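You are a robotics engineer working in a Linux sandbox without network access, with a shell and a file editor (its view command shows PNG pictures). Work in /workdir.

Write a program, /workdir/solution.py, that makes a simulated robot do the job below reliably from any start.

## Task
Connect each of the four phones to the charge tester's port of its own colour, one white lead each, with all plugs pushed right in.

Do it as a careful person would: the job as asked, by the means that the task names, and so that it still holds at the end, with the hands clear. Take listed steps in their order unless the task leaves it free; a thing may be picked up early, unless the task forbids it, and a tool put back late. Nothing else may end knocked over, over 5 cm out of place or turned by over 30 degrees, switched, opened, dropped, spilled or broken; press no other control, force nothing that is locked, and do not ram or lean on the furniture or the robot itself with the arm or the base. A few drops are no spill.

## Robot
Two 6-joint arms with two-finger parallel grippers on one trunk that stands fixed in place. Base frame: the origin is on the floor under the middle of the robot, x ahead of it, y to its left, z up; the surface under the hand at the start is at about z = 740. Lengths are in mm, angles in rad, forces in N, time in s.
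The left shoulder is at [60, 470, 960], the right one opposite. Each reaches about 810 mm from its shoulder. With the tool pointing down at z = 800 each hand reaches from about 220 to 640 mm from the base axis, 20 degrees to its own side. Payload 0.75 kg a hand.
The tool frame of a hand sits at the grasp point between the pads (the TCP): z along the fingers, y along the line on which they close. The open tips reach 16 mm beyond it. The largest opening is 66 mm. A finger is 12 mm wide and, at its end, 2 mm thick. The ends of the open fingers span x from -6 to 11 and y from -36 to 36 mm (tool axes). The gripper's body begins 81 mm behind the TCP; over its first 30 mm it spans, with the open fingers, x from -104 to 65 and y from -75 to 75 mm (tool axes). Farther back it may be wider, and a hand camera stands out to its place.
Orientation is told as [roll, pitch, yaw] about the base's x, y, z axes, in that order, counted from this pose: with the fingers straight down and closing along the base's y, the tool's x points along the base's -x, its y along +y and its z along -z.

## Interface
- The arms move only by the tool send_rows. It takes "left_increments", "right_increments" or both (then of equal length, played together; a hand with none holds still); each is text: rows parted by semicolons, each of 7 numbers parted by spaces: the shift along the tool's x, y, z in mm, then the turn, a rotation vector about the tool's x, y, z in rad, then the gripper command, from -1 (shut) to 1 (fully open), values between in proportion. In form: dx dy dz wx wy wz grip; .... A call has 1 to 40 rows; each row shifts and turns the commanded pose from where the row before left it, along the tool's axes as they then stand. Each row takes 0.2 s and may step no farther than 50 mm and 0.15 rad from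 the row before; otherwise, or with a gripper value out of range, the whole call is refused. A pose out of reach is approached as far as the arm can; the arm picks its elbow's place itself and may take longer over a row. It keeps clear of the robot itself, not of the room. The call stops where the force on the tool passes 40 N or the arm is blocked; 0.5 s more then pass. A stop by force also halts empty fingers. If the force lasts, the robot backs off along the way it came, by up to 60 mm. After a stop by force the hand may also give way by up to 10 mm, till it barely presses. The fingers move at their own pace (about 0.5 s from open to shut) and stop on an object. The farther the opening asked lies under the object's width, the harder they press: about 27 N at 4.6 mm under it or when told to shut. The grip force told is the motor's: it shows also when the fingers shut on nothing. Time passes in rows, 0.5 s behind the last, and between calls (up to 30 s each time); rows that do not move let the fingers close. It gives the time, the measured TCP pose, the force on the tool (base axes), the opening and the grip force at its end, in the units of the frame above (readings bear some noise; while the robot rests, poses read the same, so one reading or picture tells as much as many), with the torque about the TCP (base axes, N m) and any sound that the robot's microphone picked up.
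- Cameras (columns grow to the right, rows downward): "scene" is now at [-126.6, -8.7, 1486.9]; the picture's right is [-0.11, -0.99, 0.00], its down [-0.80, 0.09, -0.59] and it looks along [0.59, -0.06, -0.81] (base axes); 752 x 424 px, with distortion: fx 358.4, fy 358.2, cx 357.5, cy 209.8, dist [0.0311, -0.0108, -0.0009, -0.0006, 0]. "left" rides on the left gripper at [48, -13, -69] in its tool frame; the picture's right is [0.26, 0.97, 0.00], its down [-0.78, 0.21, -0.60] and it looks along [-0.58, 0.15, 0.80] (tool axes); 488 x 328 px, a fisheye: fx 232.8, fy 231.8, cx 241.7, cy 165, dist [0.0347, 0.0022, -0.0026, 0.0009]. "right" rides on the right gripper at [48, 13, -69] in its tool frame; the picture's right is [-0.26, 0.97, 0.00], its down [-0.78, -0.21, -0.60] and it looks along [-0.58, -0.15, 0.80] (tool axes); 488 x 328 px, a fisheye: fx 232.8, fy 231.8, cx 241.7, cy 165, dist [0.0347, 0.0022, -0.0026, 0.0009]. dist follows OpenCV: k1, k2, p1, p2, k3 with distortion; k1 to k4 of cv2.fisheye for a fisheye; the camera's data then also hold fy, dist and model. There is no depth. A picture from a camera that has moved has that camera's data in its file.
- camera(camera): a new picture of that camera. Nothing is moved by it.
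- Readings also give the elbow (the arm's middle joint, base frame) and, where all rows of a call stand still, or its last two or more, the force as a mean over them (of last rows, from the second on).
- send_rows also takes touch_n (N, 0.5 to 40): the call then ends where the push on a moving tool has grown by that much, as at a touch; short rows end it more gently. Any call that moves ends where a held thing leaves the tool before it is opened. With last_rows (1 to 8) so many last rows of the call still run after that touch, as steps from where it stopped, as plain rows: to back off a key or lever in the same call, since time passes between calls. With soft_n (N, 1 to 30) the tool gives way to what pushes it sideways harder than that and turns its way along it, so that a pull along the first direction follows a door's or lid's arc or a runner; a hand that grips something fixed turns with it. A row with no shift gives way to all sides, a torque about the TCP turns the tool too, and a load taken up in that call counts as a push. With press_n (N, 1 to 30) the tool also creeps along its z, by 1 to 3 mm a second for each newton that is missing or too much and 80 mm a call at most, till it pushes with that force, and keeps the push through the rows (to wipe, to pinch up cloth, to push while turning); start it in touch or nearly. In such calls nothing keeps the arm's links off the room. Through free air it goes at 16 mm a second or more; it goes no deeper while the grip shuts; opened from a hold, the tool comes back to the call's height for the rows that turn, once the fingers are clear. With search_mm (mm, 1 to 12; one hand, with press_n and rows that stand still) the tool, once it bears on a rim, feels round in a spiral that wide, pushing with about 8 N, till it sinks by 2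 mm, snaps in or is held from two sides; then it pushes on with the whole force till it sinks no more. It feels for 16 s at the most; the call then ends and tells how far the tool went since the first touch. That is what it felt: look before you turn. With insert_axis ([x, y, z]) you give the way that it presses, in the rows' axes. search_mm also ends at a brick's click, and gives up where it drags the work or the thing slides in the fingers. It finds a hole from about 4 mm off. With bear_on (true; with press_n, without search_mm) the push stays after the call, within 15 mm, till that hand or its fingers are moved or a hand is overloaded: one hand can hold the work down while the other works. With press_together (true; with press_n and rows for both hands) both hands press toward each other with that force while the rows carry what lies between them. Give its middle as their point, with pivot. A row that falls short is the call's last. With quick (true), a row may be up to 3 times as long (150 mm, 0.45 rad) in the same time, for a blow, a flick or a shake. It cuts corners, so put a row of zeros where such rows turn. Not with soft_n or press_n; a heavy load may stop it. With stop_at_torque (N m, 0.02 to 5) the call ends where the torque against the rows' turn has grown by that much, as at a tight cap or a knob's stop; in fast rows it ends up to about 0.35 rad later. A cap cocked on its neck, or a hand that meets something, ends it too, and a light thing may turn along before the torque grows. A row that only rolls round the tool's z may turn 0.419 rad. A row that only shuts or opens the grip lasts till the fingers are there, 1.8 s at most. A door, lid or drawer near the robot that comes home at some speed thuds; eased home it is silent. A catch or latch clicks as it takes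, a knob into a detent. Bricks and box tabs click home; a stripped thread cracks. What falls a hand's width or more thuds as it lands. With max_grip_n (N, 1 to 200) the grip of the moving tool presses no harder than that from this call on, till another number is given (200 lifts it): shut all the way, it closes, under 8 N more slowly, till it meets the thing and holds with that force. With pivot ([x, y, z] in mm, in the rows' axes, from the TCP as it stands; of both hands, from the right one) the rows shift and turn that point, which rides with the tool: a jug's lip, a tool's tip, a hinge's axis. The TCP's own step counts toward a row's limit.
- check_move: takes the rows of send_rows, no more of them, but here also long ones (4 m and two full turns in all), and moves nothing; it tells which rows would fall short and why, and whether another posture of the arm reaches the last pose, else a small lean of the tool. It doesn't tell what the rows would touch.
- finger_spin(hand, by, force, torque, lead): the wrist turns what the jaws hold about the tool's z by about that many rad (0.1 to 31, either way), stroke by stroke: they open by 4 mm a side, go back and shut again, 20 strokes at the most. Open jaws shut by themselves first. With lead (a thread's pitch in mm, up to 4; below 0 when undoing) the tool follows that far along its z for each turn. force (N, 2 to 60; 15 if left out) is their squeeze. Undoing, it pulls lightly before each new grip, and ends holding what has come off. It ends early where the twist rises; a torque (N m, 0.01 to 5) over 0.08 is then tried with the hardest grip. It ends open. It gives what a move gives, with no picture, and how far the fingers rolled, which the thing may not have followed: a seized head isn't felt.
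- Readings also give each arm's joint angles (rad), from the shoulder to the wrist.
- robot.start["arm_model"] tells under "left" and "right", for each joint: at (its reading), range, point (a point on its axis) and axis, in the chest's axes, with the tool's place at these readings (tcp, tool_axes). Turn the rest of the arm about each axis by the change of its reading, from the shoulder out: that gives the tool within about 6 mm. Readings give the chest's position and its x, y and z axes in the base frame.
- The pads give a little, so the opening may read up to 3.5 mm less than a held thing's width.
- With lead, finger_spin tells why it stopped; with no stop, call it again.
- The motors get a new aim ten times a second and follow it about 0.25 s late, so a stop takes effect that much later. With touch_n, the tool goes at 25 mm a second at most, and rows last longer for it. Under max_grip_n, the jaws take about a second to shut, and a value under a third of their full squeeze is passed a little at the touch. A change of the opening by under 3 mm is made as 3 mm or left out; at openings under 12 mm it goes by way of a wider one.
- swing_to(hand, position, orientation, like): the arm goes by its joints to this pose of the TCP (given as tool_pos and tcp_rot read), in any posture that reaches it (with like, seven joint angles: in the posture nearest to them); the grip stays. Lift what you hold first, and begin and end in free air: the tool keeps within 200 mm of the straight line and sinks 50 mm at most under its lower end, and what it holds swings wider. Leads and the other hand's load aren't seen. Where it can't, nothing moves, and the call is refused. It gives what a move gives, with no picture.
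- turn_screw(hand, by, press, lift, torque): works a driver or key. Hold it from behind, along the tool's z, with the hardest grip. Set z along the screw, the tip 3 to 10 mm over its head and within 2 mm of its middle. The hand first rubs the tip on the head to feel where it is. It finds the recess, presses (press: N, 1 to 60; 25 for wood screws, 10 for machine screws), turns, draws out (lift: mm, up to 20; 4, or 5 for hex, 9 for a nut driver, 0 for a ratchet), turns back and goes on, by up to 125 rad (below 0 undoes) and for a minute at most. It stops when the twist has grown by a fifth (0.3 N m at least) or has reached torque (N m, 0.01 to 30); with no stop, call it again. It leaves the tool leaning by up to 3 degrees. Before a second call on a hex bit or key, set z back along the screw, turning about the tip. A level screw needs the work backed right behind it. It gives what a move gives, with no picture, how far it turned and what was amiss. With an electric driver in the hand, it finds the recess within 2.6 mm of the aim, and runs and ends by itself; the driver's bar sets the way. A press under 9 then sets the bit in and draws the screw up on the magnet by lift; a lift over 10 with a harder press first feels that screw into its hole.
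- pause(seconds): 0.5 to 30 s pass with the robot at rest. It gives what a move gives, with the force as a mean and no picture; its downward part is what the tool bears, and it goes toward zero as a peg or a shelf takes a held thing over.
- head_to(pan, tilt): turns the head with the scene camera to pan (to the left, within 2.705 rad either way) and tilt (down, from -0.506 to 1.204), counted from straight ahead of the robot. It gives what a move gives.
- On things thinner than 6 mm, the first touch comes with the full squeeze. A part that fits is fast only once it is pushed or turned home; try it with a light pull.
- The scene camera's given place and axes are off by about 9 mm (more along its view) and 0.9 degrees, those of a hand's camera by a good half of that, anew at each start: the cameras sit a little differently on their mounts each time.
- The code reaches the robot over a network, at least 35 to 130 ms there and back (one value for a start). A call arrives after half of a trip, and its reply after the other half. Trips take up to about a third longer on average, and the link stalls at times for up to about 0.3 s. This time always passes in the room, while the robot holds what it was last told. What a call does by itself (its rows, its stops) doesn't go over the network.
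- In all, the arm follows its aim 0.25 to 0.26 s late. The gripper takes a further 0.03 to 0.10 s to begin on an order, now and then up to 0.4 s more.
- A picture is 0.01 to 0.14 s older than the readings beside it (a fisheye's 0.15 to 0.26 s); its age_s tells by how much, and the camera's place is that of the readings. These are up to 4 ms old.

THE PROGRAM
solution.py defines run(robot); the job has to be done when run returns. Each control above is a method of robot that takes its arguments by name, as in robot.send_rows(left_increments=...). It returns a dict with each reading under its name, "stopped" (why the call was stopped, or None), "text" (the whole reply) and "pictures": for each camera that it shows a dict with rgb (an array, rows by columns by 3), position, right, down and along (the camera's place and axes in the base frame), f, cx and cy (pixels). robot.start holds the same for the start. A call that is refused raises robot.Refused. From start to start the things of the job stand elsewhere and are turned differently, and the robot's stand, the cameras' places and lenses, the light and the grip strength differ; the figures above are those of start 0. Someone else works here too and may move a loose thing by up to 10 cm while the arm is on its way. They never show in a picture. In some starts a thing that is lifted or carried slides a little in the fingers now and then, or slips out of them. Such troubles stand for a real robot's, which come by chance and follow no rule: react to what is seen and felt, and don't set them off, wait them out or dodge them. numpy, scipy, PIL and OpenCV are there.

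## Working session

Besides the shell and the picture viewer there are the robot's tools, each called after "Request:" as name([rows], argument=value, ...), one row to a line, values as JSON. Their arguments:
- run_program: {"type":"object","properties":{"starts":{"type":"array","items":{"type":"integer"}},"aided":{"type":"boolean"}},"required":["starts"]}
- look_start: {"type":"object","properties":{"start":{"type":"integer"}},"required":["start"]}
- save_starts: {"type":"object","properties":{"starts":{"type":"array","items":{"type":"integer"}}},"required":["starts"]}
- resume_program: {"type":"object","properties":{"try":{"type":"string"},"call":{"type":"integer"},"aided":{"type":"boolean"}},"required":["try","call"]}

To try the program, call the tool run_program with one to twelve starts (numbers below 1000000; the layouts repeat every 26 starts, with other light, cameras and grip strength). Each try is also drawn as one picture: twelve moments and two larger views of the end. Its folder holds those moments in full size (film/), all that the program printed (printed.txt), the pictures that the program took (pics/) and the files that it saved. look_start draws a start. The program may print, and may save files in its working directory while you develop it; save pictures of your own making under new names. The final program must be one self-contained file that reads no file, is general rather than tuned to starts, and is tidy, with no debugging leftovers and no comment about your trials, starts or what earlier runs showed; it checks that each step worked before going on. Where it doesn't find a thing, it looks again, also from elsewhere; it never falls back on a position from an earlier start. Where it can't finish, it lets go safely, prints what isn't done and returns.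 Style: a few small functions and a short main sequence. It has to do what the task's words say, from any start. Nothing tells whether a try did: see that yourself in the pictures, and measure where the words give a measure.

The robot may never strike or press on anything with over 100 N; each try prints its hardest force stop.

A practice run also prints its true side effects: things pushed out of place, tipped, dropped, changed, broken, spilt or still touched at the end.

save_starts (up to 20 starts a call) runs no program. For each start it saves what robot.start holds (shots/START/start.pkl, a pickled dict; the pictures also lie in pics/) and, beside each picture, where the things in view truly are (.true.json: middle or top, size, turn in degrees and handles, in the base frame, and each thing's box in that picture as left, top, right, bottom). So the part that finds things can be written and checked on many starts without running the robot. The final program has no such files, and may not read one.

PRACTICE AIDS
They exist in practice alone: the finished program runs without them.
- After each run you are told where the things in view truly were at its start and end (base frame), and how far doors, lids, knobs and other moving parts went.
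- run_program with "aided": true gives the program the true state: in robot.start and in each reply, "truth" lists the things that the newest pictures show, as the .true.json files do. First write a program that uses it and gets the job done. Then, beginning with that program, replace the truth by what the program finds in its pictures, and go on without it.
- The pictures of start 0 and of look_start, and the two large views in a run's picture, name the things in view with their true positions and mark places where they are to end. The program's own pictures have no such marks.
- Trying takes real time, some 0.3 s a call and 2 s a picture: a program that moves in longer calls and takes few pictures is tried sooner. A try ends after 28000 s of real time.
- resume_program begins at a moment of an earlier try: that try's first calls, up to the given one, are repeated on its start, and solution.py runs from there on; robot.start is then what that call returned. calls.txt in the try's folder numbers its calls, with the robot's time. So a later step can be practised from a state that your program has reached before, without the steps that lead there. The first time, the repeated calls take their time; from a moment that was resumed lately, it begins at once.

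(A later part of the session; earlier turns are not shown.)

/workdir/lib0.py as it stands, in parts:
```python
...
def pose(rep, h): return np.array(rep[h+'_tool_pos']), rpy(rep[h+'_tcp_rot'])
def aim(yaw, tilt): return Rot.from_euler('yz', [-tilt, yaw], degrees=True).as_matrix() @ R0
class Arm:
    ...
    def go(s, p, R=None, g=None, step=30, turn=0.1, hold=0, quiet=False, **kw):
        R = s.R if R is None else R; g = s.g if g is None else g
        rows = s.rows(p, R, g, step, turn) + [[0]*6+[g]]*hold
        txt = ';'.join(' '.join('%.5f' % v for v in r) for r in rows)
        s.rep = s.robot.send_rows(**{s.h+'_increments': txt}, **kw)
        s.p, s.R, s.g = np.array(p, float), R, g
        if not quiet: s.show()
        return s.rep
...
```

Request:
run_program(starts=[0], aided=true)

```text
start 0: the program ran to its end; ended at 19 s after 20 calls; force stops 0; side effects: none; picture: runs/004_start0/film.png
truly, at the start (base frame, mm): charging lead middle [255.0, 112.0, 742.0]; small plug middle [352.0, 166.0, 744.0], turned -88.0 degrees; large plug middle [357.0, 66.0, 744.0], turned -88.0 degrees; charging lead middle [312.0, -8.0, 743.0]; small plug middle [423.0, -2.0, 744.0], turned -114.0 degrees; large plug middle [384.0, -94.0, 744.0], turned -113.0 degrees; charging lead middle [284.0, -80.0, 742.0]; small plug middle [377.0, -140.0, 744.0], turned -96.0 degrees; large plug middle [389.0, -41.0, 744.0], turned -96.0 degrees; charging lead middle [303.0, -331.0, 742.0]; small plug middle [413.0, -343.0, 744.0], turned -69.0 degrees; large plug middle [379.0, -249.0, 744.0], turned -69.0 degrees; yellow phone middle [546.0, -178.0, 769.0], turned -90.0 degrees; blue phone middle [546.0, -270.0, 769.0], turned -90.0 degrees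; coin motor middle [326.0, -417.0, 753.0], turned -90.0 degrees; phone main board middle [408.0, -435.0, 753.0], turned -90.0 degrees
truly, at the end (base frame, mm): charging lead middle [255.0, 112.0, 742.0]; small plug middle [352.0, 166.0, 744.0], turned -88.0 degrees; large plug middle [357.0, 66.0, 744.0], turned -88.0 degrees; charging lead middle [312.0, -8.0, 743.0]; small plug middle [423.0, -2.0, 744.0], turned -114.0 degrees; large plug middle [384.0, -94.0, 744.0], turned -113.0 degrees; charging lead middle [284.0, -80.0, 742.0]; small plug middle [377.0, -140.0, 744.0], turned -96.0 degrees; large plug middle [389.0, -41.0, 744.0], turned -96.0 degrees; charging lead middle [303.0, -331.0, 742.0]; small plug middle [413.0, -343.0, 744.0], turned -69.0 degrees; large plug middle [379.0, -249.0, 744.0], turned -69.0 degrees; blue phone middle [546.0, -270.0, 769.0], turned -90.0 degrees; coin motor middle [326.0, -417.0, 753.0], turned -90.0 degrees; red phone middle [546.0, 220.0, 769.0], turned -90.0 degrees; phone main board middle [408.0, -435.0, 753.0], turned -90.0 degrees
/workdir/runs/004_start0 True
left t 2.0 cmd [380. 220. 900.] err [-2.  -0.9 -5.4] rot [0.2  0.72 0.34] F [3.5, -4.6, -1.4] w 66.0 None
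t: 2.0
left_tool_pos: [378.0, 219.1, 894.6]
left_tcp_rot: [0.004, -0.511, 0.004]
left_force: [3.5, -4.6, -1.4]
left_ft_torque: [0.08, 0.05, 0.06]
left_width: 66.0
left_gripper_force: 0.1
left_joint angles: [0.852, 0.124, 0.0, 2.098, -0.635, 0.675, 1.312]
left_elbow: [123.0, 397.9, 1250.1]
right_tool_pos: [400.2, -194.1, 975.9]
right_tcp_rot: [-0.009, 0.009, 0.002]
right_force: [0.2, 1.0, 0.8]
right_ft_torque: [-0.08, 0.11, 0.04]
right_width: 66.0
right_gripper_force: 0.0
right_joint angles: [0.682, 0.298, 0.0, 1.452, -0.002, 1.403, 0.681]
right_elbow: [173.0, -378.1, 1228.9]
left joints allow a turn about the tool's z of: [4.363, -1.745]
chest position: [-0.1, 0.0, 960.0]
chest axes: [[1.0, 0.0, 0.0], [0.0, 1.0, 0.0], [0.0, 0.0, 1.0]]
head pan, tilt: [-0.108, 0.939]
dict_keys(['stopped', 'text', 't', 'left_tool_pos', 'left_tcp_rot', 'left_force', 'left_ft_torque', 'left_width', 'left_gripper_force', 'left_joint angles', 'left_elbow', 'right_tool_pos', 'right_tcp_rot', 'right_force', 'right_ft_torque', 'right_width', 'right_gripper_force', 'right_joint angles', 'right_elbow', "left joints allow a turn about the tool's z of", 'chest position', 'chest axes', 'head pan, tilt', 'truth', 'pictures']) dict_keys([])
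right t 3.8 cmd [ 380. -270.  900.] err [ 0.5 -0.4 -3.6] rot [-0.35  0.78 -0.43] F [4.0, 2.9, -2.1] w 66.0 None
taken
right t 6.7 cmd [400. -25. 840.] err [1.7 0.  5.3] rot [ 0.15 -0.42 -0.14] F [-3.5, -6.5, 0.2] w 66.0 None
right t 8.3 cmd [440. -46. 800.] err [-0.4  1.8  5.3] rot [ 0.35 -0.2  -0.31] F [-2.9, -2.2, 2.7] w 66.0 None
right t 9.6 cmd [455. -46. 785.] err [0.2 0.6 3.3] rot [-0.   -0.19 -0.11] F [-3.8, -4.7, 1.7] w 66.0 None
right t 11.6 cmd [ 440. -178.  800.] err [ -2.8  -0.9 -10.1] rot [-0.95  0.89  0.04] F [3.4, 4.5, -3.8] w 66.0 None
right t 12.8 cmd [ 460. -178.  790.] err [-0.7 -0.5  4.9] rot [ 0.2 -0.2  0. ] F [-4.0, -3.6, 2.7] w 66.0 None
right t 14.5 cmd [ 400. -178.  830.] err [ 1.  -2.5 -7.5] rot [-0.7   0.49  0.17] F [4.8, 3.6, -2.7] w 66.0 None
right t 16.2 cmd [ 355. -249.  830.] err [-0.1  0.  -4.3] rot [-0.6   0.3  -0.06] F [3.6, 3.9, -3.1] w 66.0 None
right t 17.6 cmd [ 355. -249.  780.] err [3.1 4.3 6. ] rot [ 0.73 -0.67 -0.05] F [1.3, -0.1, 1.5] w 66.0 None
right t 19.3 cmd [ 380. -270.  900.] err [-1.1 -0.4 -9.2] rot [-0.7   0.6   0.52] F [1.0, -0.6, -4.4] w 66.0 None
```

```bash
cd /workdir; ls -R runs/004_start0 | head -60; cat runs/004_start0/calls.txt | cut -c1-200 | head -8; cat > mont.py <<'E'
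import sys,cv2,numpy as np
def mont(files,out,cols=3,sc=1.0,flip=True,labels=None):
    ims=[]
    for i,f in enumerate(files):
        im=cv2.imread(f) if isinstance(f,str) else f
        if flip and im.shape[:2]==(328,488): im=im[::-1,::-1]
        im=cv2.resize(im,None,fx=sc,fy=sc,interpolation=cv2.INTER_CUBIC if sc>1 else cv2.INTER_AREA)
        l=labels[i] if labels else (f.split('/')[-1] if isinstance(f,str) else '')
        cv2.putText(im,l,(3,14),0,.45,(0,0,255),1); ims.append(im)
    h=max(i.shape[0] for i in ims); w=max(i.shape[1] for i in ims)
    ims=[cv2.copyMakeBorder(i,0,h-i.shape[0],0,w-i.shape[1],0) for i in ims]
    while len(ims)%cols: ims.append(ims[0]*0)
    cv2.imwrite(out,np.vstack([np.hstack(ims[i:i+cols]) for i in range(0,len(ims),cols)]))
if __name__=='__main__': mont(sys.argv[3:],'v/a.png',int(sys.argv[1]),float(sys.argv[2]))
E
python3 mont.py 3 1.3 $(ls runs/004_start0/pics/*{left,right}.png | grep -v 000_)
```

```text
runs/004_start0:
calls.txt
film
film.png
log.pkl
pics
printed.txt
solution.py

runs/004_start0/film:
00_0s.png
01_0s.png
02_4s.png
03_4s.png
04_4s.png
05_10s.png
06_10s.png
07_16s.png
08_16s.png
09_16s.png
10_19s.png
11_19s.png

runs/004_start0/pics:
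000_left.json
000_left.png
000_right.json
000_right.png
000_scene.json
000_scene.png
003_scene.json
003_scene.png
004_left.json
004_left.png
006_right.json
006_right.png
008_right.json
008_right.png
011_right.json
011_right.png
013_right.json
013_right.png
015_right.json
015_right.png
019_right.json
019_right.png
021_right.json
021_right.png
1 2.0 s send_rows
2 3.8 s send_rows
3 3.8 s camera
4 3.9 s camera
5 6.7 s send_rows
6 6.7 s camera
7 8.3 s send_rows
8 8.4 s camera
```

View /workdir/v/a.png

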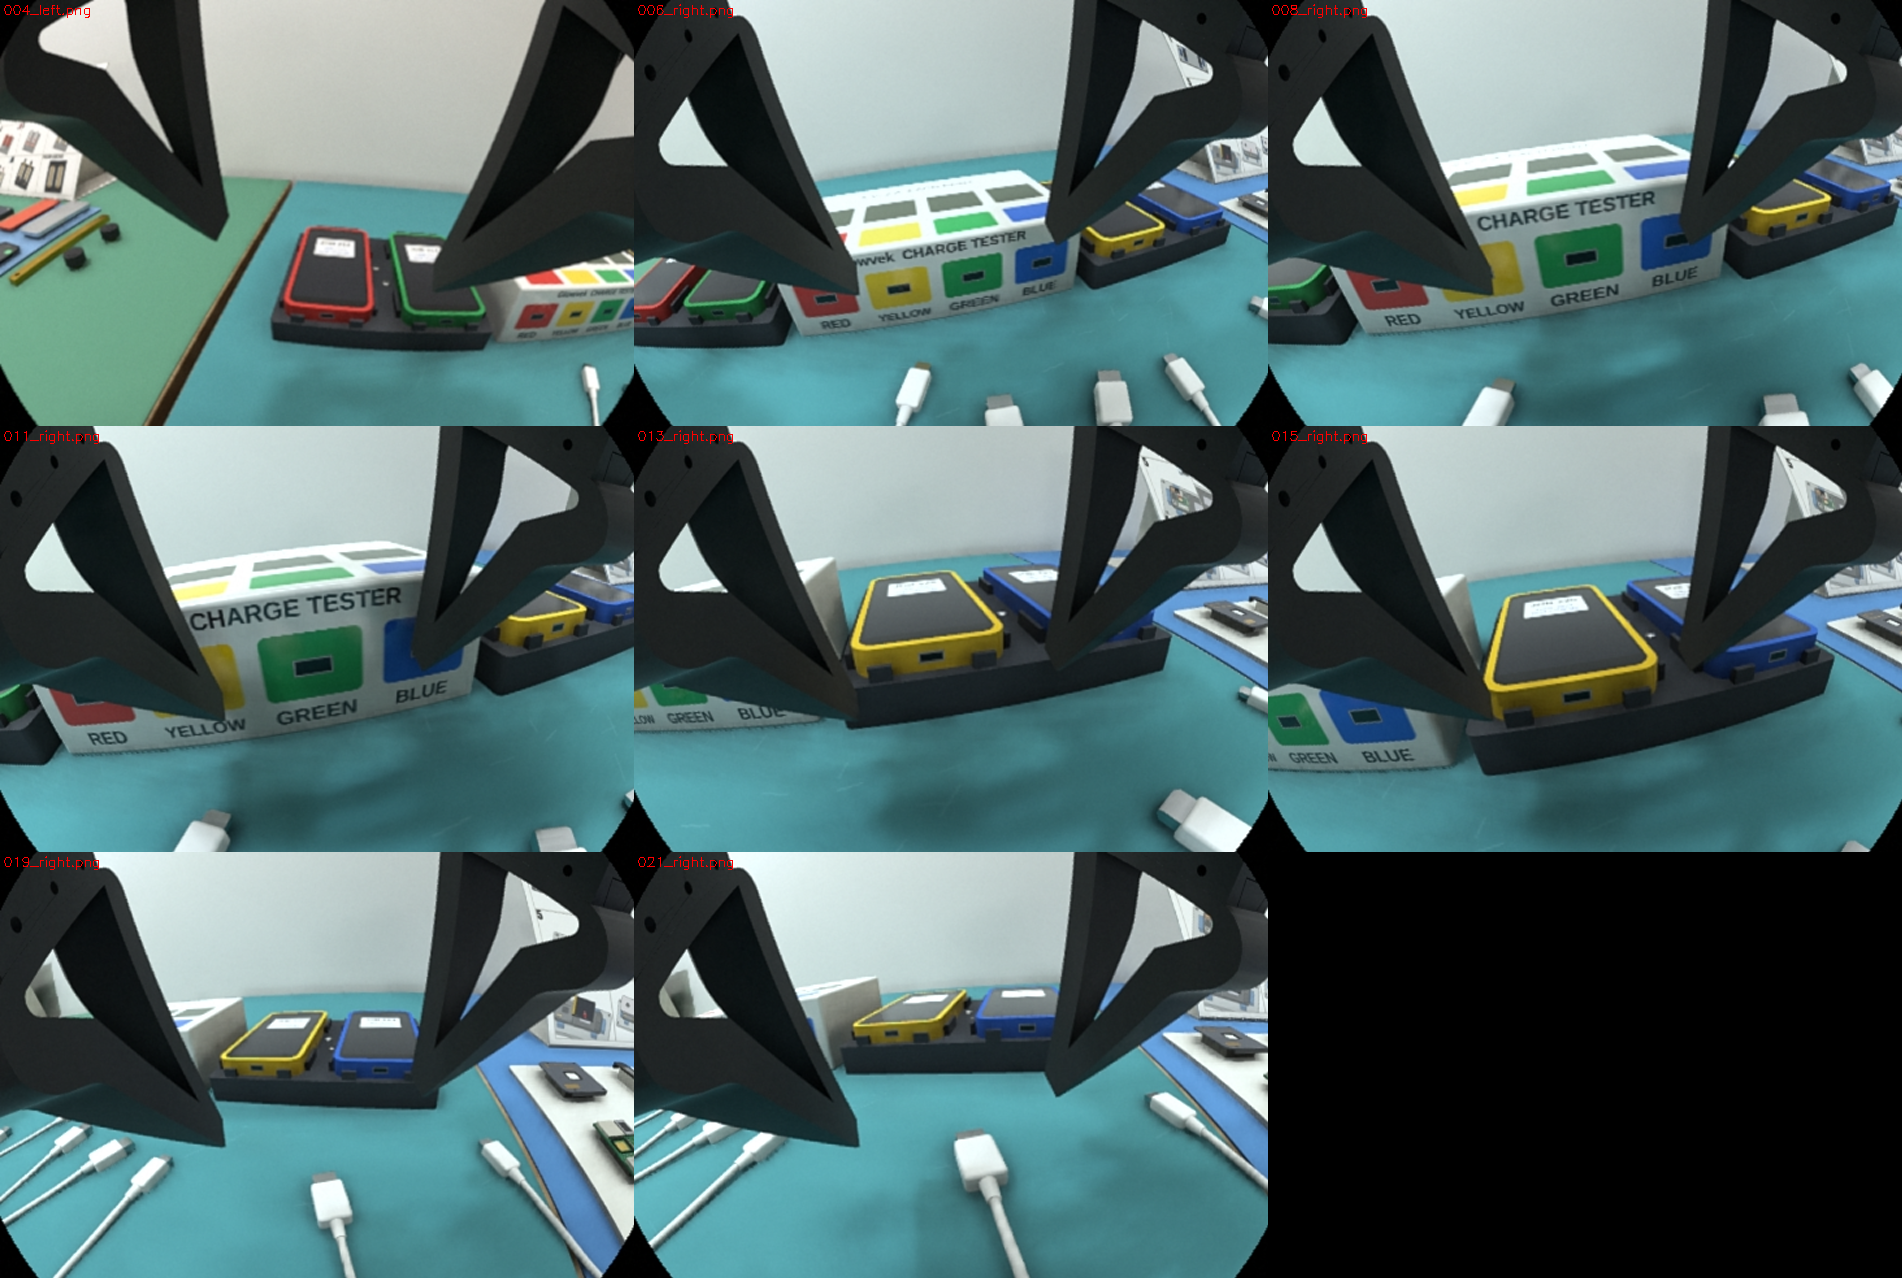

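View /workdir/runs/004_start0/film.png

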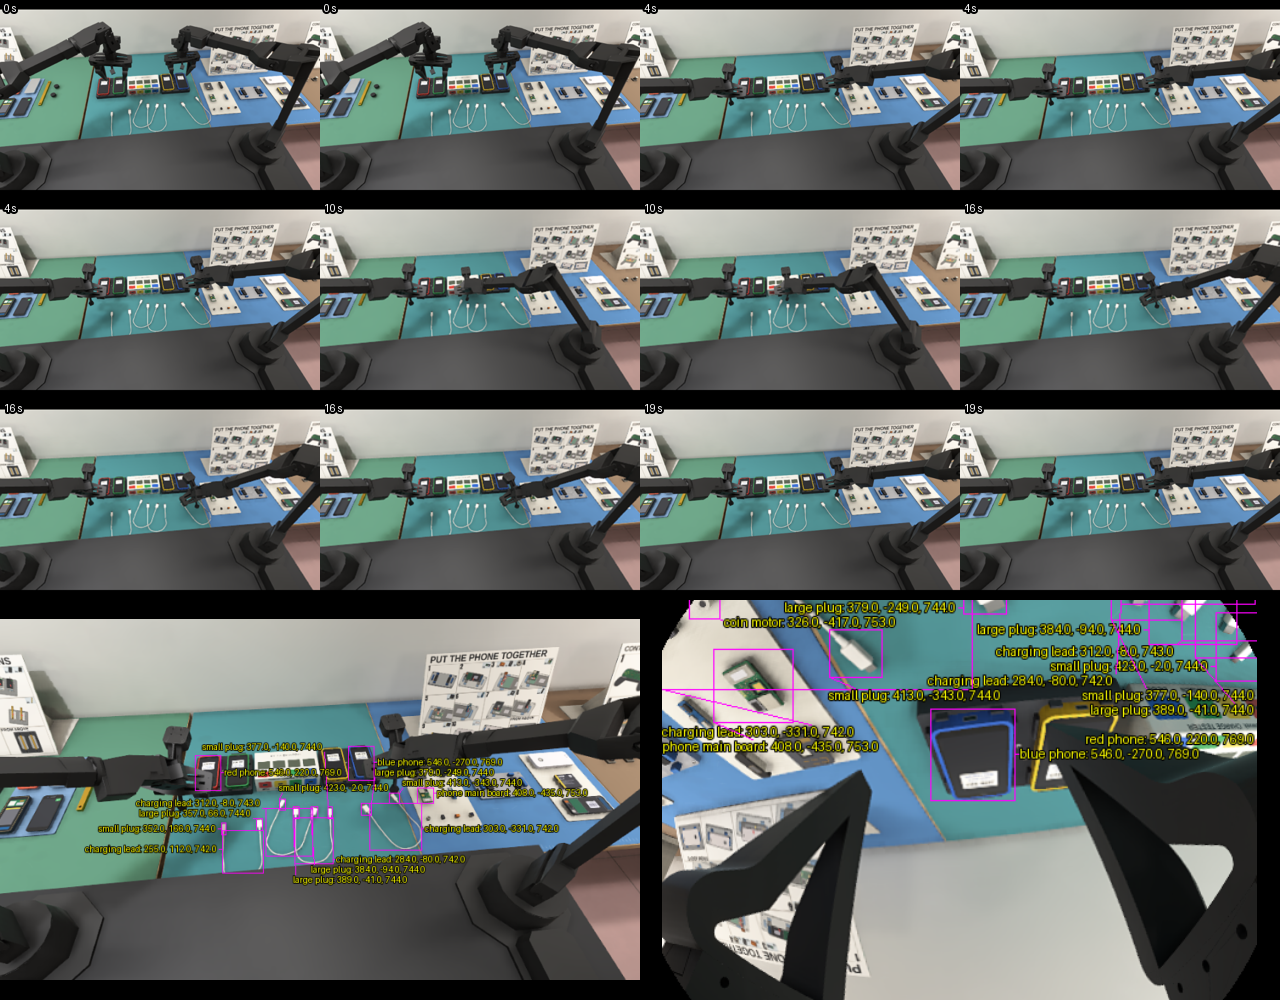

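```bash
cd /workdir; cat >> lib0.py <<'E'
    def reach(s, p, R=None, g=None, tol=1.0, n=6, **kw):
        R = s.R if R is None else R
        s.go(p, R, g, quiet=True, **kw)
        for i in range(n):
            pm, Rm = pose(s.rep, s.h)
            e = np.array(p)-pm
            if np.linalg.norm(e) < tol: break
            s.go(s.p+e, R @ Rm.T @ s.R, quiet=True)
        pm, Rm = pose(s.rep, s.h)
        print('reach', i, np.array(p), 'err', pm-p, 'rot', np.degrees(Rot.from_matrix(Rm @ R.T).as_rotvec()), 'cmd off', s.p-p, 'F', s.rep[s.h+'_force'])
E
cat > solution.py <<'E'
exec(open('/workdir/lib0.py').read())
def run(robot):
    log=[]
    def pic(h):
        r=robot.camera(camera=h); log.append(r); return r
    L, R = Arm(robot,'left'), Arm(robot,'right')
    L.go([380,300,900], aim(0,30))
    R.go([380,-270,900], aim(0,30))
    for p,y,t in (([400,-25,900],0,0),([470,-90,860],10,10),([440,-25,800],10,35),([450,-60,775],-15,35),([450,-100,775],30,30),([450,-225,790],0,30),([470,-190,850],0,0),([455,-270,775],20,30),([455,-178,775],-10,30)):
        R.go(p, aim(y,t), hold=2); pic('right')
    R.go([400,-178,830], aim(0,30), hold=2)
    for g in (1,0.3,-0.3,-0.6,-1):
        R.go([355,-249,830], aim(21,30), g=g, hold=4); pic('right')
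    R.go([355,-249,830], aim(21,30), g=0.1, hold=4)
    R.reach([373,-251,790], aim(21,30)); pic('right')
    R.reach([373,-251,770], aim(21,30)); pic('right')
    R.go(R.p+[0,0,-30], touch_n=3, step=2); pic('right')
    pickle.dump(log,open('log.pkl','wb'))
E
```

```text
(no output)
```

Request:
run_program(starts=[0], aided=true)

```text
start 0: the program ran to its end; ended at 45 s after 41 calls; force stops 0; side effects: none; picture: runs/005_start0/film.png
truly, at the start (base frame, mm): charging lead middle [255.0, 112.0, 742.0]; small plug middle [352.0, 166.0, 744.0], turned -88.0 degrees; large plug middle [357.0, 66.0, 744.0], turned -88.0 degrees; charging lead middle [312.0, -8.0, 743.0]; small plug middle [423.0, -2.0, 744.0], turned -114.0 degrees; large plug middle [384.0, -94.0, 744.0], turned -113.0 degrees; charging lead middle [284.0, -80.0, 742.0]; small plug middle [377.0, -140.0, 744.0], turned -96.0 degrees; large plug middle [389.0, -41.0, 744.0], turned -96.0 degrees; charging lead middle [303.0, -331.0, 742.0]; small plug middle [413.0, -343.0, 744.0], turned -69.0 degrees; large plug middle [379.0, -249.0, 744.0], turned -69.0 degrees; yellow phone middle [546.0, -178.0, 769.0], turned -90.0 degrees; blue phone middle [546.0, -270.0, 769.0], turned -90.0 degrees; coin motor middle [326.0, -417.0, 753.0], turned -90.0 degrees; phone main board middle [408.0, -435.0, 753.0], turned -90.0 degrees
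truly, at the end (base frame, mm): charging lead middle [255.0, 112.0, 742.0]; small plug middle [352.0, 166.0, 744.0], turned -88.0 degrees; large plug middle [357.0, 66.0, 744.0], turned -88.0 degrees; charging lead middle [312.0, -8.0, 743.0]; small plug middle [423.0, -2.0, 744.0], turned -114.0 degrees; large plug middle [384.0, -94.0, 744.0], turned -113.0 degrees; charging lead middle [284.0, -80.0, 742.0]; small plug middle [377.0, -140.0, 744.0], turned -96.0 degrees; large plug middle [389.0, -41.0, 744.0], turned -96.0 degrees; charging lead middle [303.0, -331.0, 742.0]; small plug middle [413.0, -343.0, 744.0], turned -69.0 degrees; large plug middle [379.0, -249.0, 744.0], turned -69.0 degrees; blue phone middle [546.0, -270.0, 769.0], turned -90.0 degrees; yellow phone middle [546.0, -178.0, 769.0], turned -90.0 degrees; phone main board middle [408.0, -435.0, 753.0], turned -90.0 degrees; grilled earpiece middle [326.0, -459.0, 753.0], turned -90.0 degrees
.] err [-1.4 -2.3 -3.3] rot [-0.25  0.72  0.26] F [4.0, -3.5, -1.3] w 66.0 None
right t 4.1 cmd [ 380. -270.  900.] err [ 0.3  0.  -3.8] rot [-0.35  0.78 -0.48] F [4.4, 4.2, -2.5] w 66.0 None
right t 6.9 cmd [400. -25. 900.] err [1.3 0.4 4.4] rot [ 0.11 -0.57 -0.17] F [-6.5, -9.5, -1.7] w 66.0 None
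right t 8.7 cmd [470. -90. 860.] err [ -2.5   0.4 -16.5] rot [-1.43  1.29 -0.17] F [7.0, 7.9, -1.1] w 66.0 None
right t 10.8 cmd [440. -25. 800.] err [3.2 1.1 7.9] rot [ 0.6  -0.49 -0.24] F [0.1, 1.2, 1.4] w 66.0 None
right t 12.8 cmd [450. -60. 775.] err [-0.6  0.6  4.9] rot [ 0.13 -0.22  0.23] F [-4.0, -5.2, 1.3] w 66.0 None
right t 15.4 cmd [ 450. -100.  775.] err [ -3.4  -0.2 -12. ] rot [-1.    0.32  0.2 ] F [3.6, 5.8, -2.7] w 65.8 None
right t 17.7 cmd [ 450. -225.  790.] err [-0.9  0.1 -8.2] rot [-0.6   0.6   0.18] F [3.2, 3.8, -5.1] w 66.0 None
right t 19.9 cmd [ 470. -190.  850.] err [-1.4  0.3  3.3] rot [ 0.4  -0.46  0.29] F [-6.6, -4.6, 0.0] w 66.0 None
right t 22.6 cmd [ 455. -270.  775.] err [-4.9 16.   5.4] rot [ 1.09 -0.23  1.06] F [-15.9, 5.4, 14.9] w 64.1 None
right t 24.8 cmd [ 455. -178.  775.] err [  2.1 -11.3   5.8] rot [-0.92  0.2  -1.03] F [-14.9, -16.4, 11.5] w 62.9 None
right t 26.4 cmd [ 400. -178.  830.] err [ 2.5 -2.8 -7.8] rot [-0.85  0.61 -0.37] F [3.7, 3.2, -3.4] w 66.0 None
right t 28.6 cmd [ 355. -249.  830.] err [ 1.1  0.4 -3.4] rot [-0.44  0.17 -0.11] F [2.9, 2.4, -2.7] w 66.0 None
right t 30.6 cmd [ 355. -249.  830.] err [ 0.7  0.2 -3.6] rot [-0.35  0.21  0.06] F [3.6, 2.9, -3.8] w 43.0 None
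right t 32.4 cmd [ 355. -249.  830.] err [ 0.2 -0.2 -3.7] rot [-0.36  0.39 -0.03] F [1.7, 3.2, -1.9] w 23.0 None
right t 34.3 cmd [ 355. -249.  830.] err [-0.7 -0.5 -3.7] rot [-0.58  0.55 -0.11] F [1.4, 2.4, -0.7] w 13.0 None
right t 36.1 cmd [ 355. -249.  830.] err [ 0.6 -0.4 -3.1] rot [-0.53  0.14 -0.17] F [2.5, 3.2, -1.7] w 0.0 None
right t 37.9 cmd [ 355. -249.  830.] err [ 0.3 -0.3 -3. ] rot [-0.35  0.21 -0.34] F [1.7, 1.5, -1.8] w 36.0 None
reach 2 [ 373 -251  790] err [ 0.2  0.5 -0.2] rot [ 0.01 -0.02  0.2 ] cmd off [-1.3  1.5 -5.1] F [-1.8, -2.4, 2.1]
reach 1 [ 373 -251  770] err [ 0.1  0.5 -0.1] rot [-0.11 -0.13  0.63] cmd off [-1.7 -1.4 -6.4] F [-1.5, -0.3, 2.4]
right t 44.9 cmd [ 371.3 -252.4  733.6] err [ 0.6  1.3 23.5] rot [ 0.68 -0.53  0.03] F [-0.4, 0.6, 3.0] w 36.3 stopped in row 9 (right hand): the force on the tool changed by as much as was asked; the commanded pose now lies on the row's line, as far along as the tool got
```

```bash
cd /workdir; D=$(ls -d runs/* | tail -1); python3 mont.py 4 1 $(ls $D/pics/*right.png | grep -v 000_)
```

```text
(no output)
```

View /workdir/v/a.png

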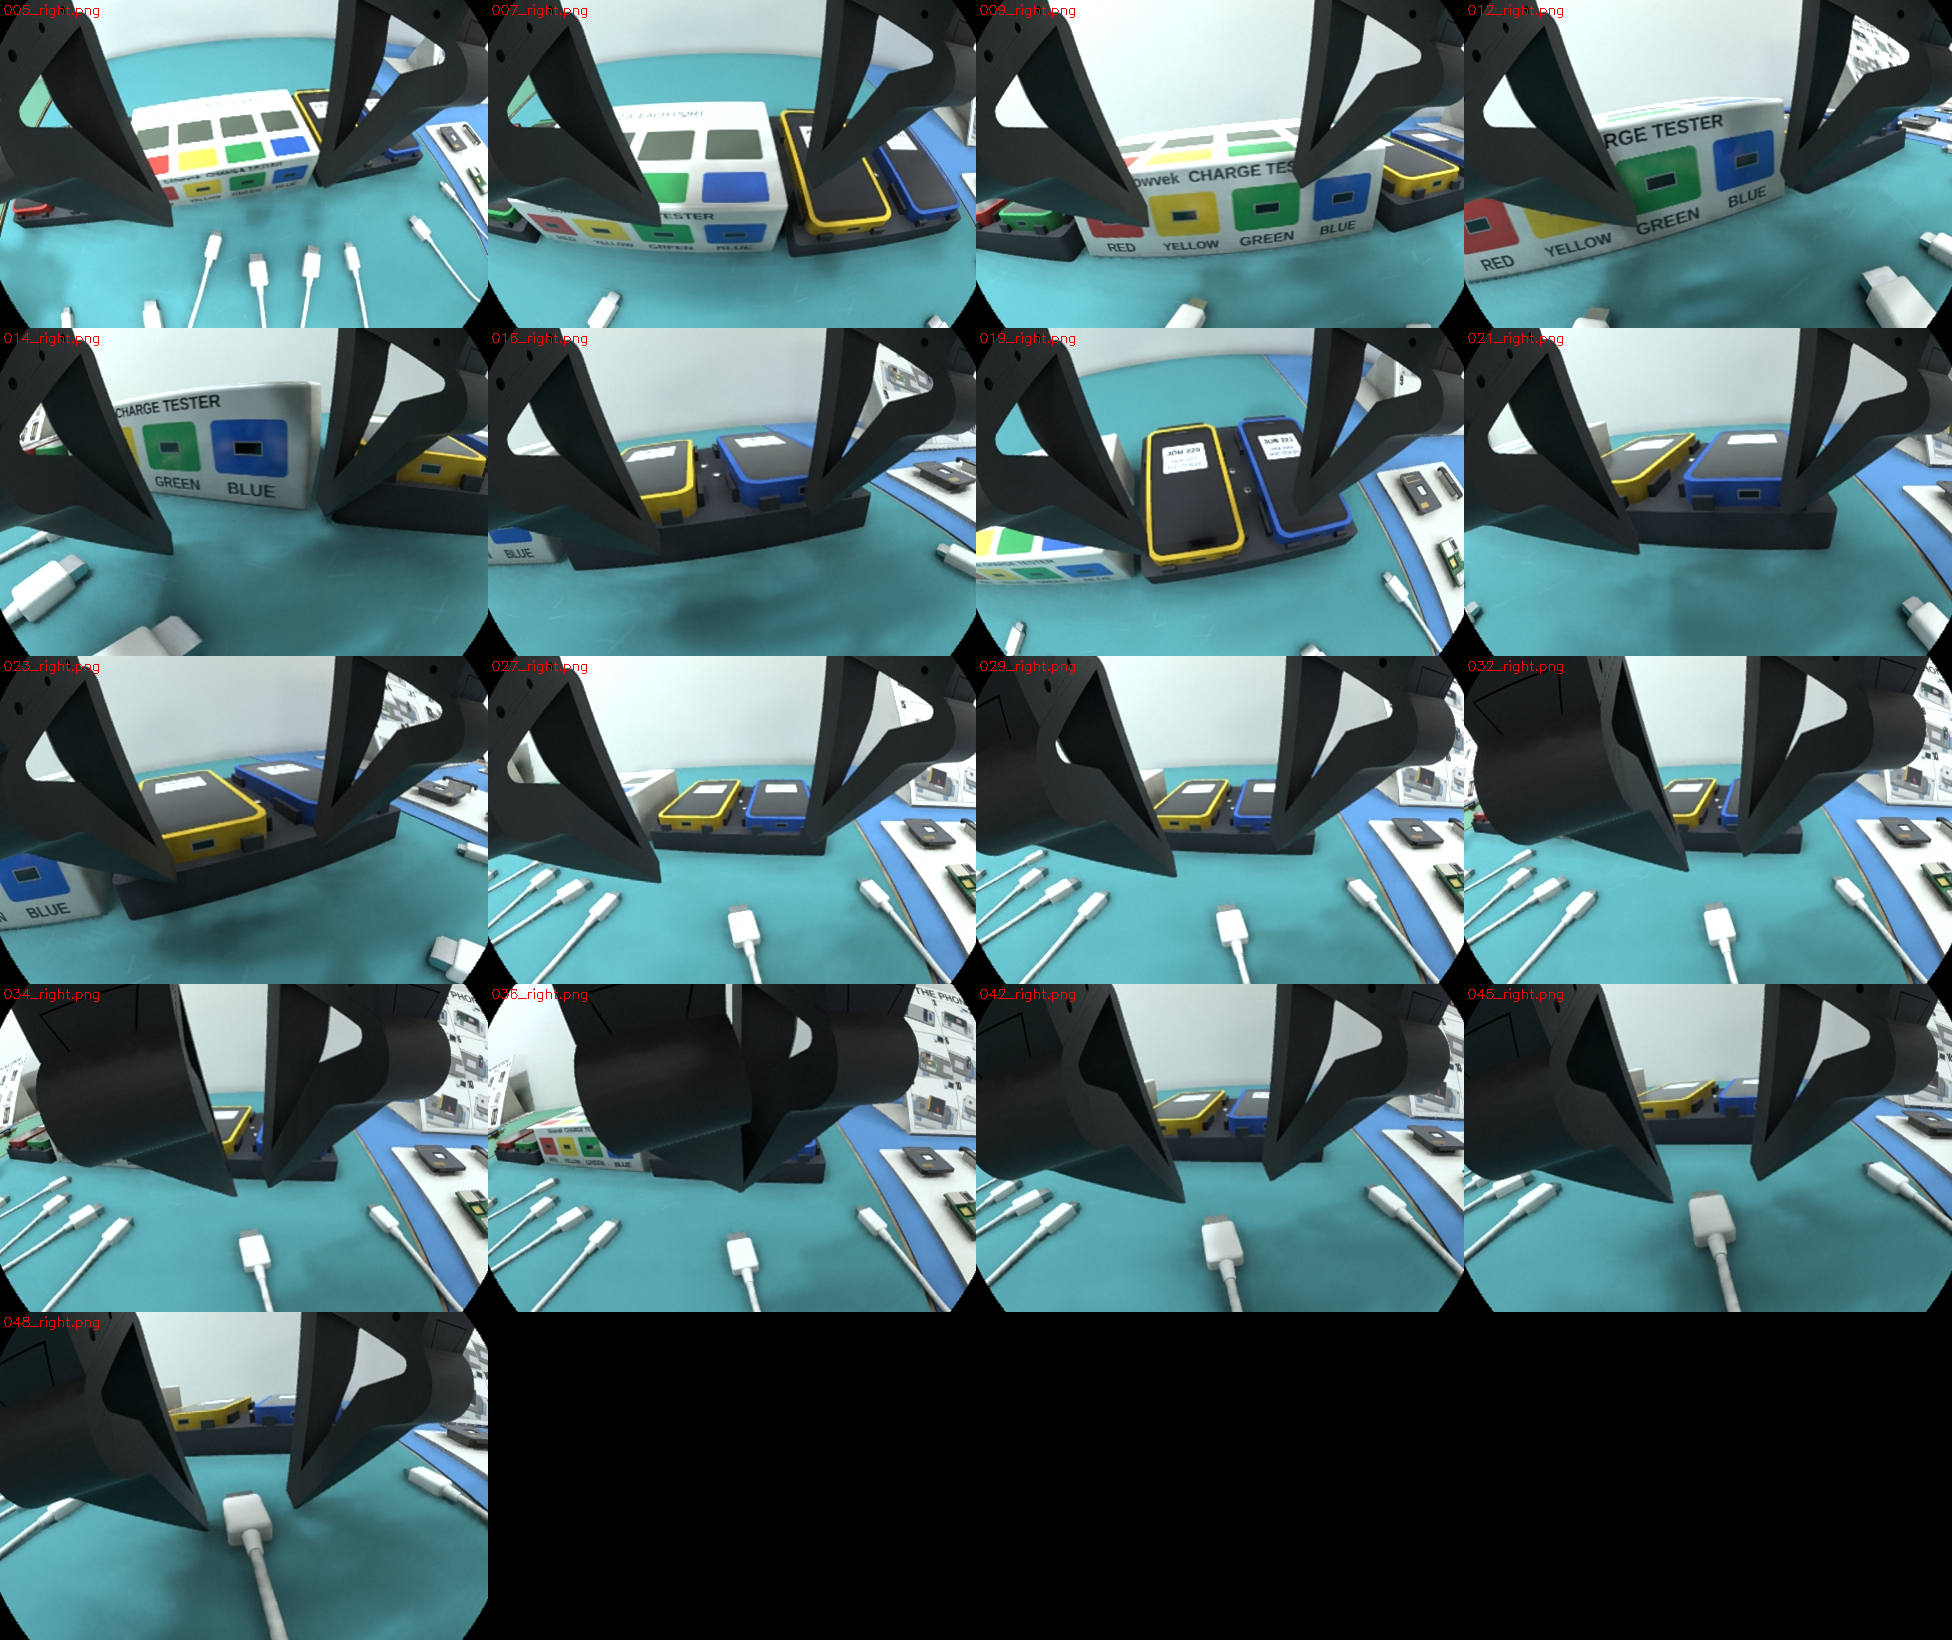

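```bash
cd /workdir; cat > zoom.py <<'E'
import sys,cv2,numpy as np
def zoom(im,x0,y0,x1,y1,s,grid=10):
    c=cv2.resize(im[y0:y1,x0:x1],None,fx=s,fy=s,interpolation=cv2.INTER_CUBIC)
    for x in range(-(-x0//grid)*grid,x1,grid):
        X=int((x-x0+.5)*s); cv2.line(c,(X,0),(X,6),(0,0,255)); 
        if x%(2*grid)==0: cv2.putText(c,str(x),(X-10,18),0,.4,(0,0,255))
    for y in range(-(-y0//grid)*grid,y1,grid):
        Y=int((y-y0+.5)*s); cv2.line(c,(0,Y),(6,Y),(0,0,255)); 
        if y%(2*grid)==0: cv2.putText(c,str(y),(8,Y+4),0,.4,(0,0,255))
    return c
def rd(f): return np.ascontiguousarray(cv2.imread(f)[::-1,::-1])
E
python3 -c "
from zoom import *
from mont import mont
D='runs/005_start0/pics/'
a=zoom(rd(D+'014_right.png'),110,40,340,190,4); b=zoom(rd(D+'023_right.png'),110,100,340,250,4)
c=zoom(rd(D+'048_right.png'),180,150,330,250,6); d=zoom(rd(D+'014_right.png'),0,210,230,328,4)
mont([a,b,c,d],'v/a.png',2)
"
```

```text
(no output)
```

View /workdir/v/a.png

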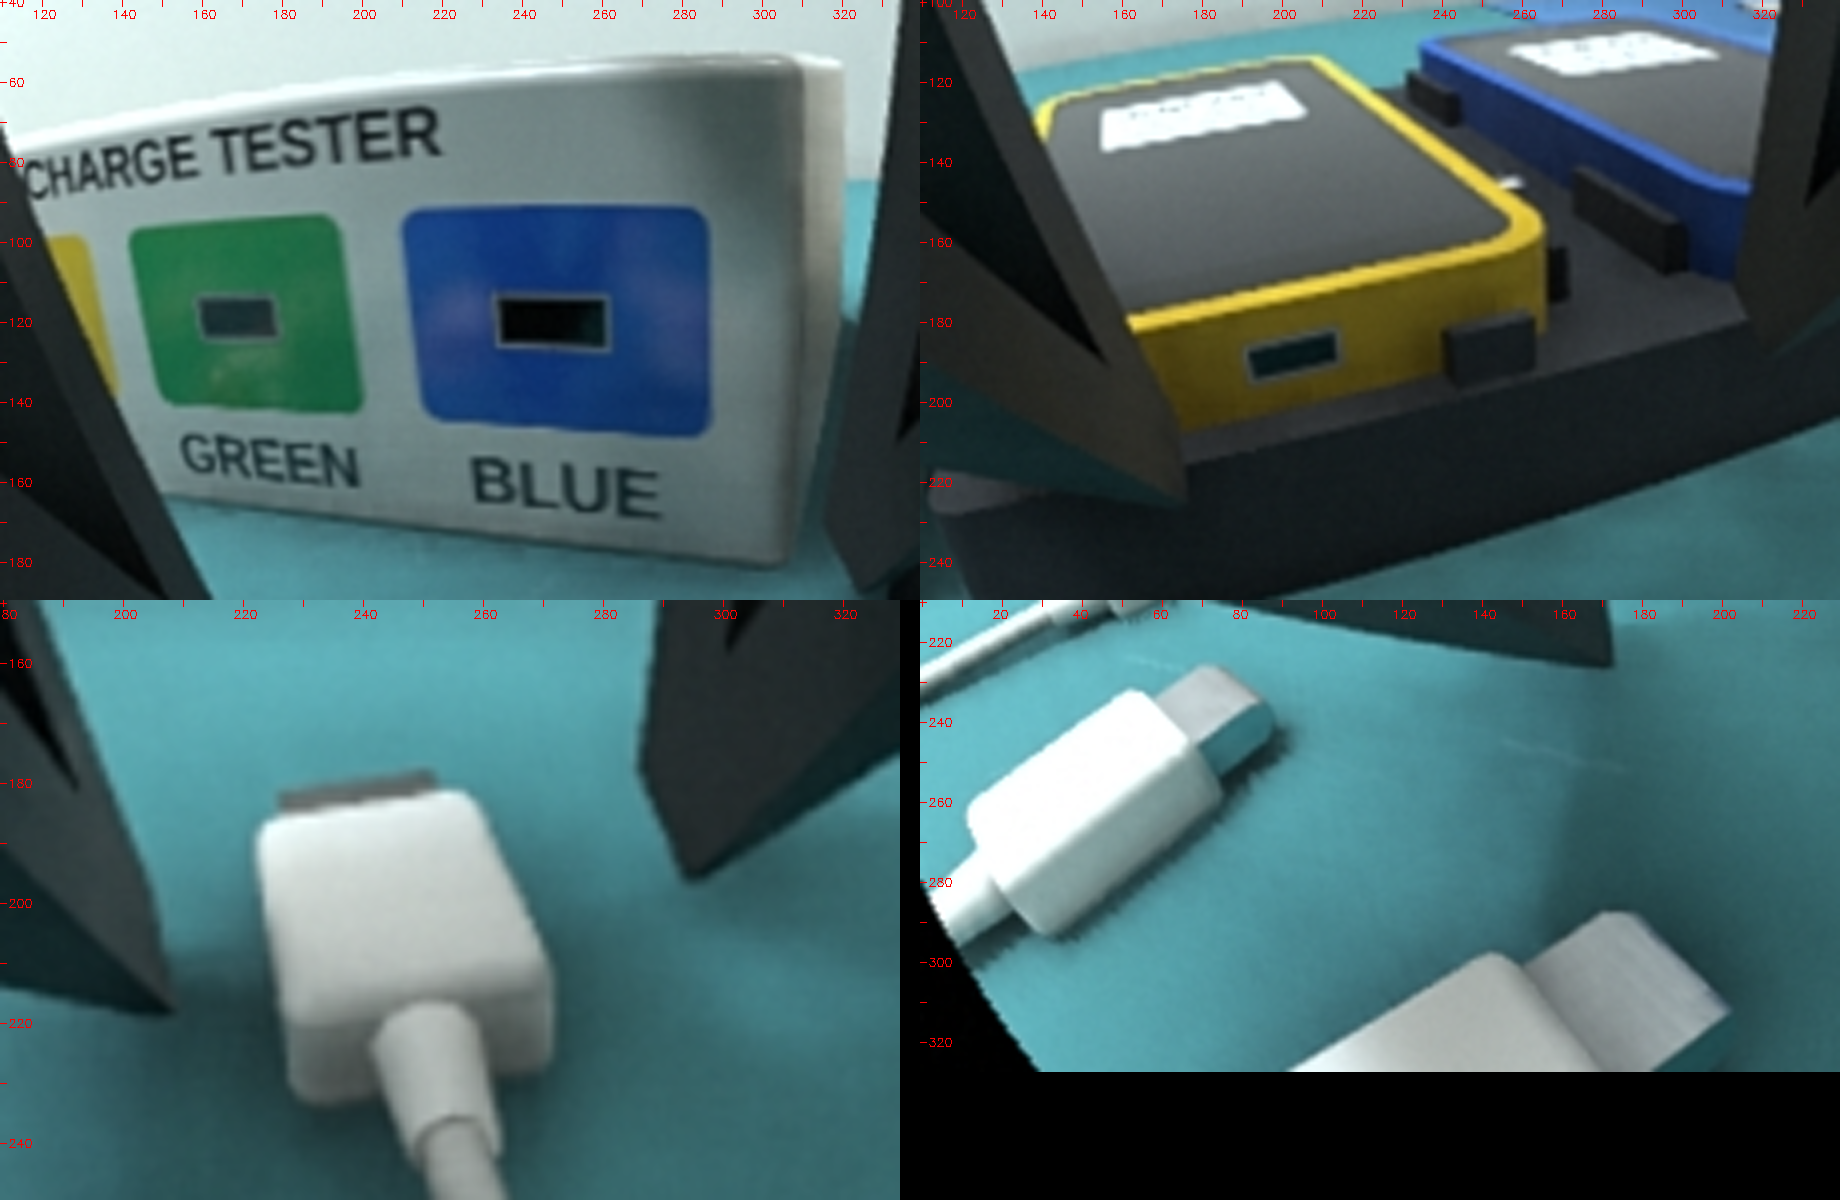

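```bash
cd /workdir; cat > geo.py <<'E'
import numpy as np, cv2, pickle
from scipy.spatial.transform import Rotation as Rot
from scipy.ndimage import map_coordinates
np.set_printoptions(precision=2, suppress=True, linewidth=170)
def T_of(R,p):
    T=np.eye(4); T[:3,:3]=R; T[:3,3]=p; return T
def camT(pic): 
    R=np.column_stack([pic['right'],pic['down'],pic['along']]); return T_of(Rot.from_matrix(R).as_matrix(),pic['position'])
def twist(v): return T_of(Rot.from_rotvec(v[3:6]).as_matrix(), v[:3])
def untwist(T): return np.r_[T[:3,3],Rot.from_matrix(T[:3,:3]).as_rotvec()]
def ap(T,P): return np.asarray(P)@T[:3,:3].T+T[:3,3]
inv=np.linalg.inv
def proj(pic,P):
    P=np.asarray(P,float); k=pic['dist']
    if pic['model']=='fisheye':
        r=np.hypot(P[...,0],P[...,1])+1e-9; t=np.arctan2(r,P[...,2]); t2=t*t
        s=t*(1+t2*(k[0]+t2*(k[1]+t2*(k[2]+t2*k[3]))))/r
        x,y=P[...,0]*s,P[...,1]*s
    else:
        a,b=P[...,0]/P[...,2],P[...,1]/P[...,2]; r2=a*a+b*b; s=1+r2*(k[0]+r2*(k[1]+r2*k[4]))
        x=a*s+2*k[2]*a*b+k[3]*(r2+2*a*a); y=b*s+k[2]*(r2+2*b*b)+2*k[3]*a*b
    return np.stack([x*pic['f']+pic['cx'],y*pic['fy']+pic['cy']],-1)
def ray(pic,uv):
    K=np.array([[pic['f'],0,pic['cx']],[0,pic['fy'],pic['cy']],[0,0,1]]); uv=np.array(uv,float).reshape(-1,1,2)
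    f=cv2.fisheye.undistortPoints if pic['model']=='fisheye' else cv2.undistortPoints
    n=f(uv,K,np.array(pic['dist'])).reshape(-1,2); d=np.c_[n,np.ones(len(n))]
    return d/np.linalg.norm(d,axis=1)[:,None]
def hit(pic,T,uv,ax,val):
    d=ray(pic,uv)@T[:3,:3].T; return T[:3,3]+d*((val-T[ax,3])/d[:,ax])[:,None]
def fl(uv): return np.array([487,327])-np.array(uv,float)
def loadlog(d,h=None):
    L=pickle.load(open(d+'/log.pkl','rb')); out=[]
    for r in L:
        for c,p in r['pictures'].items():
            if h is None or c==h: out.append((r,c,p))
    return out
E
python3 -c "
from geo import *
L=loadlog('runs/005_start0')
r,c,p=L[4]; T=camT(p)
print(r['text'][:100], p.keys())
print(hit(p,T,fl([[210,91],[287,91],[287,149],[217,145],[233,113],[262,113],[262,128],[234,126],[141,96],[194,93],[201,143],[149,141],[310,54],[307,182]]),0,478))
r,c,p=L[8]; T=camT(p)
print(hit(p,T,fl([[190,185],[214,181],[215,190],[192,196]]),0,478))
print(r['truth'])
"
python3 -c "
from zoom import *
from mont import mont
D='runs/005_start0/pics/'
a=zoom(rd(D+'007_right.png'),20,90,488,280,4); b=zoom(rd(D+'019_right.png'),20,70,488,280,4)
mont([a,b],'v/a.png',1)
"
```

```text
taken dict_keys(['position', 'right', 'down', 'along', 'f', 'cx', 'cy', 'fy', 'dist', 'model', 'age_s', 'rgb'])
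[[ 478.    -73.45  788.05]
 [ 478.   -110.82  785.44]
 [ 478.   -109.23  757.38]
 [ 478.    -72.46  759.34]
 [ 478.    -83.93  776.19]
 [ 478.    -98.4   775.59]
 [ 478.    -97.7   768.18]
 [ 478.    -83.53  769.52]
 [ 478.    -28.43  790.57]
 [ 478.    -64.31  787.96]
 [ 478.    -63.03  760.56]
 [ 478.    -26.12  762.43]
 [ 478.   -121.92  801.27]
 [ 478.   -118.94  739.31]]
[[ 478.   -168.2   769.62]
 [ 478.   -179.33  768.15]
 [ 478.   -178.96  763.43]
 [ 478.   -167.84  763.91]]
[{'name': 'charging lead', 'centre': [255.0, 112.0, 742.0], 'corners': [[337.0, 65.0, 744.0], [333.0, 165.0, 744.0], [208.0, 147.0, 742.0], [218.0, 69.0, 742.0]], 'top_z': 744.0}, {'name': 'small plug', 'centre': [352.0, 166.0, 744.0], 'size': [12.0, 8.0, 40.0], 'yaw': -88.0, 'tilt': 90, 'foot_top_z': [740.0, 748.0]}, {'name': 'large plug', 'centre': [357.0, 66.0, 744.0], 'size': [16.0, 9.0, 42.0], 'yaw': -88.0, 'tilt': 90, 'foot_top_z': [740.0, 749.0]}, {'name': 'charging lead', 'centre': [312.0, -8.0, 743.0], 'corners': [[406.0, 6.0, 744.0], [285.0, 44.0, 742.0], [260.0, -26.0, 745.0], [366.0, -86.0, 744.0]], 'top_z': 745.0}, {'name': 'small plug', 'centre': [423.0, -2.0, 744.0], 'size': [12.0, 8.0, 40.0], 'yaw': -114.0, 'tilt': 90, 'foot_top_z': [740.0, 748.0]}, {'name': 'large plug', 'centre': [384.0, -94.0, 744.0], 'size': [16.0, 9.0, 42.0], 'yaw': -113.0, 'tilt': 90, 'foot_top_z': [740.0, 749.0]}, {'name': 'charging lead', 'centre': [284.0, -80.0, 742.0], 'corners': [[369.0, -39.0, 744.0], [238.0, -40.0, 742.0], [233.0, -107.0, 742.0], [358.0, -138.0, 744.0]], 'top_z': 744.0}, {'name': 'small plug', 'centre': [377.0, -140.0, 744.0], 'size': [12.0, 8.0, 40.0], 'yaw': -96.0, 'tilt': 90, 'foot_top_z': [740.0, 748.0]}, {'name': 'large plug', 'centre': [389.0, -41.0, 744.0], 'size': [16.0, 9.0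, 42.0], 'yaw': -96.0, 'tilt': 90, 'foot_top_z': [740.0, 749.0]}, {'name': 'charging lead', 'centre': [303.0, -331.0, 742.0], 'corners': [[396.0, -349.0, 744.0], [361.0, -256.0, 744.0], [244.0, -316.0, 742.0], [270.0, -378.0, 742.0]], 'top_z': 744.0}, {'name': 'small plug', 'centre': [413.0, -343.0, 744.0], 'size': [12.0, 8.0, 40.0], 'yaw': -69.0, 'tilt': 90, 'foot_top_z': [740.0, 748.0]}, {'name': 'large plug', 'centre': [379.0, -249.0, 744.0], 'size': [16.0, 9.0, 42.0], 'yaw': -69.0, 'tilt': 90, 'foot_top_z': [740.0, 749.0]}, {'name': 'yellow phone', 'centre': [546.0, -178.0, 769.0], 'size': [68.0, 136.0, 14.0], 'yaw': -90.0, 'tilt': 0, 'foot_top_z': [762.0, 776.0]}, {'name': 'blue phone', 'centre': [546.0, -270.0, 769.0], 'size': [68.0, 136.0, 14.0], 'yaw': -90.0, 'tilt': 0, 'foot_top_z': [762.0, 776.0]}, {'name': 'red phone', 'centre': [546.0, 220.0, 769.0], 'size': [68.0, 136.0, 14.0], 'yaw': -90.0, 'tilt': 0, 'foot_top_z': [762.0, 776.0]}, {'name': 'phone main board', 'centre': [408.0, -435.0, 753.0], 'size': [30.0, 53.0, 3.0], 'yaw': -90.0, 'tilt': 0, 'foot_top_z': [751.0, 754.0]}]
```

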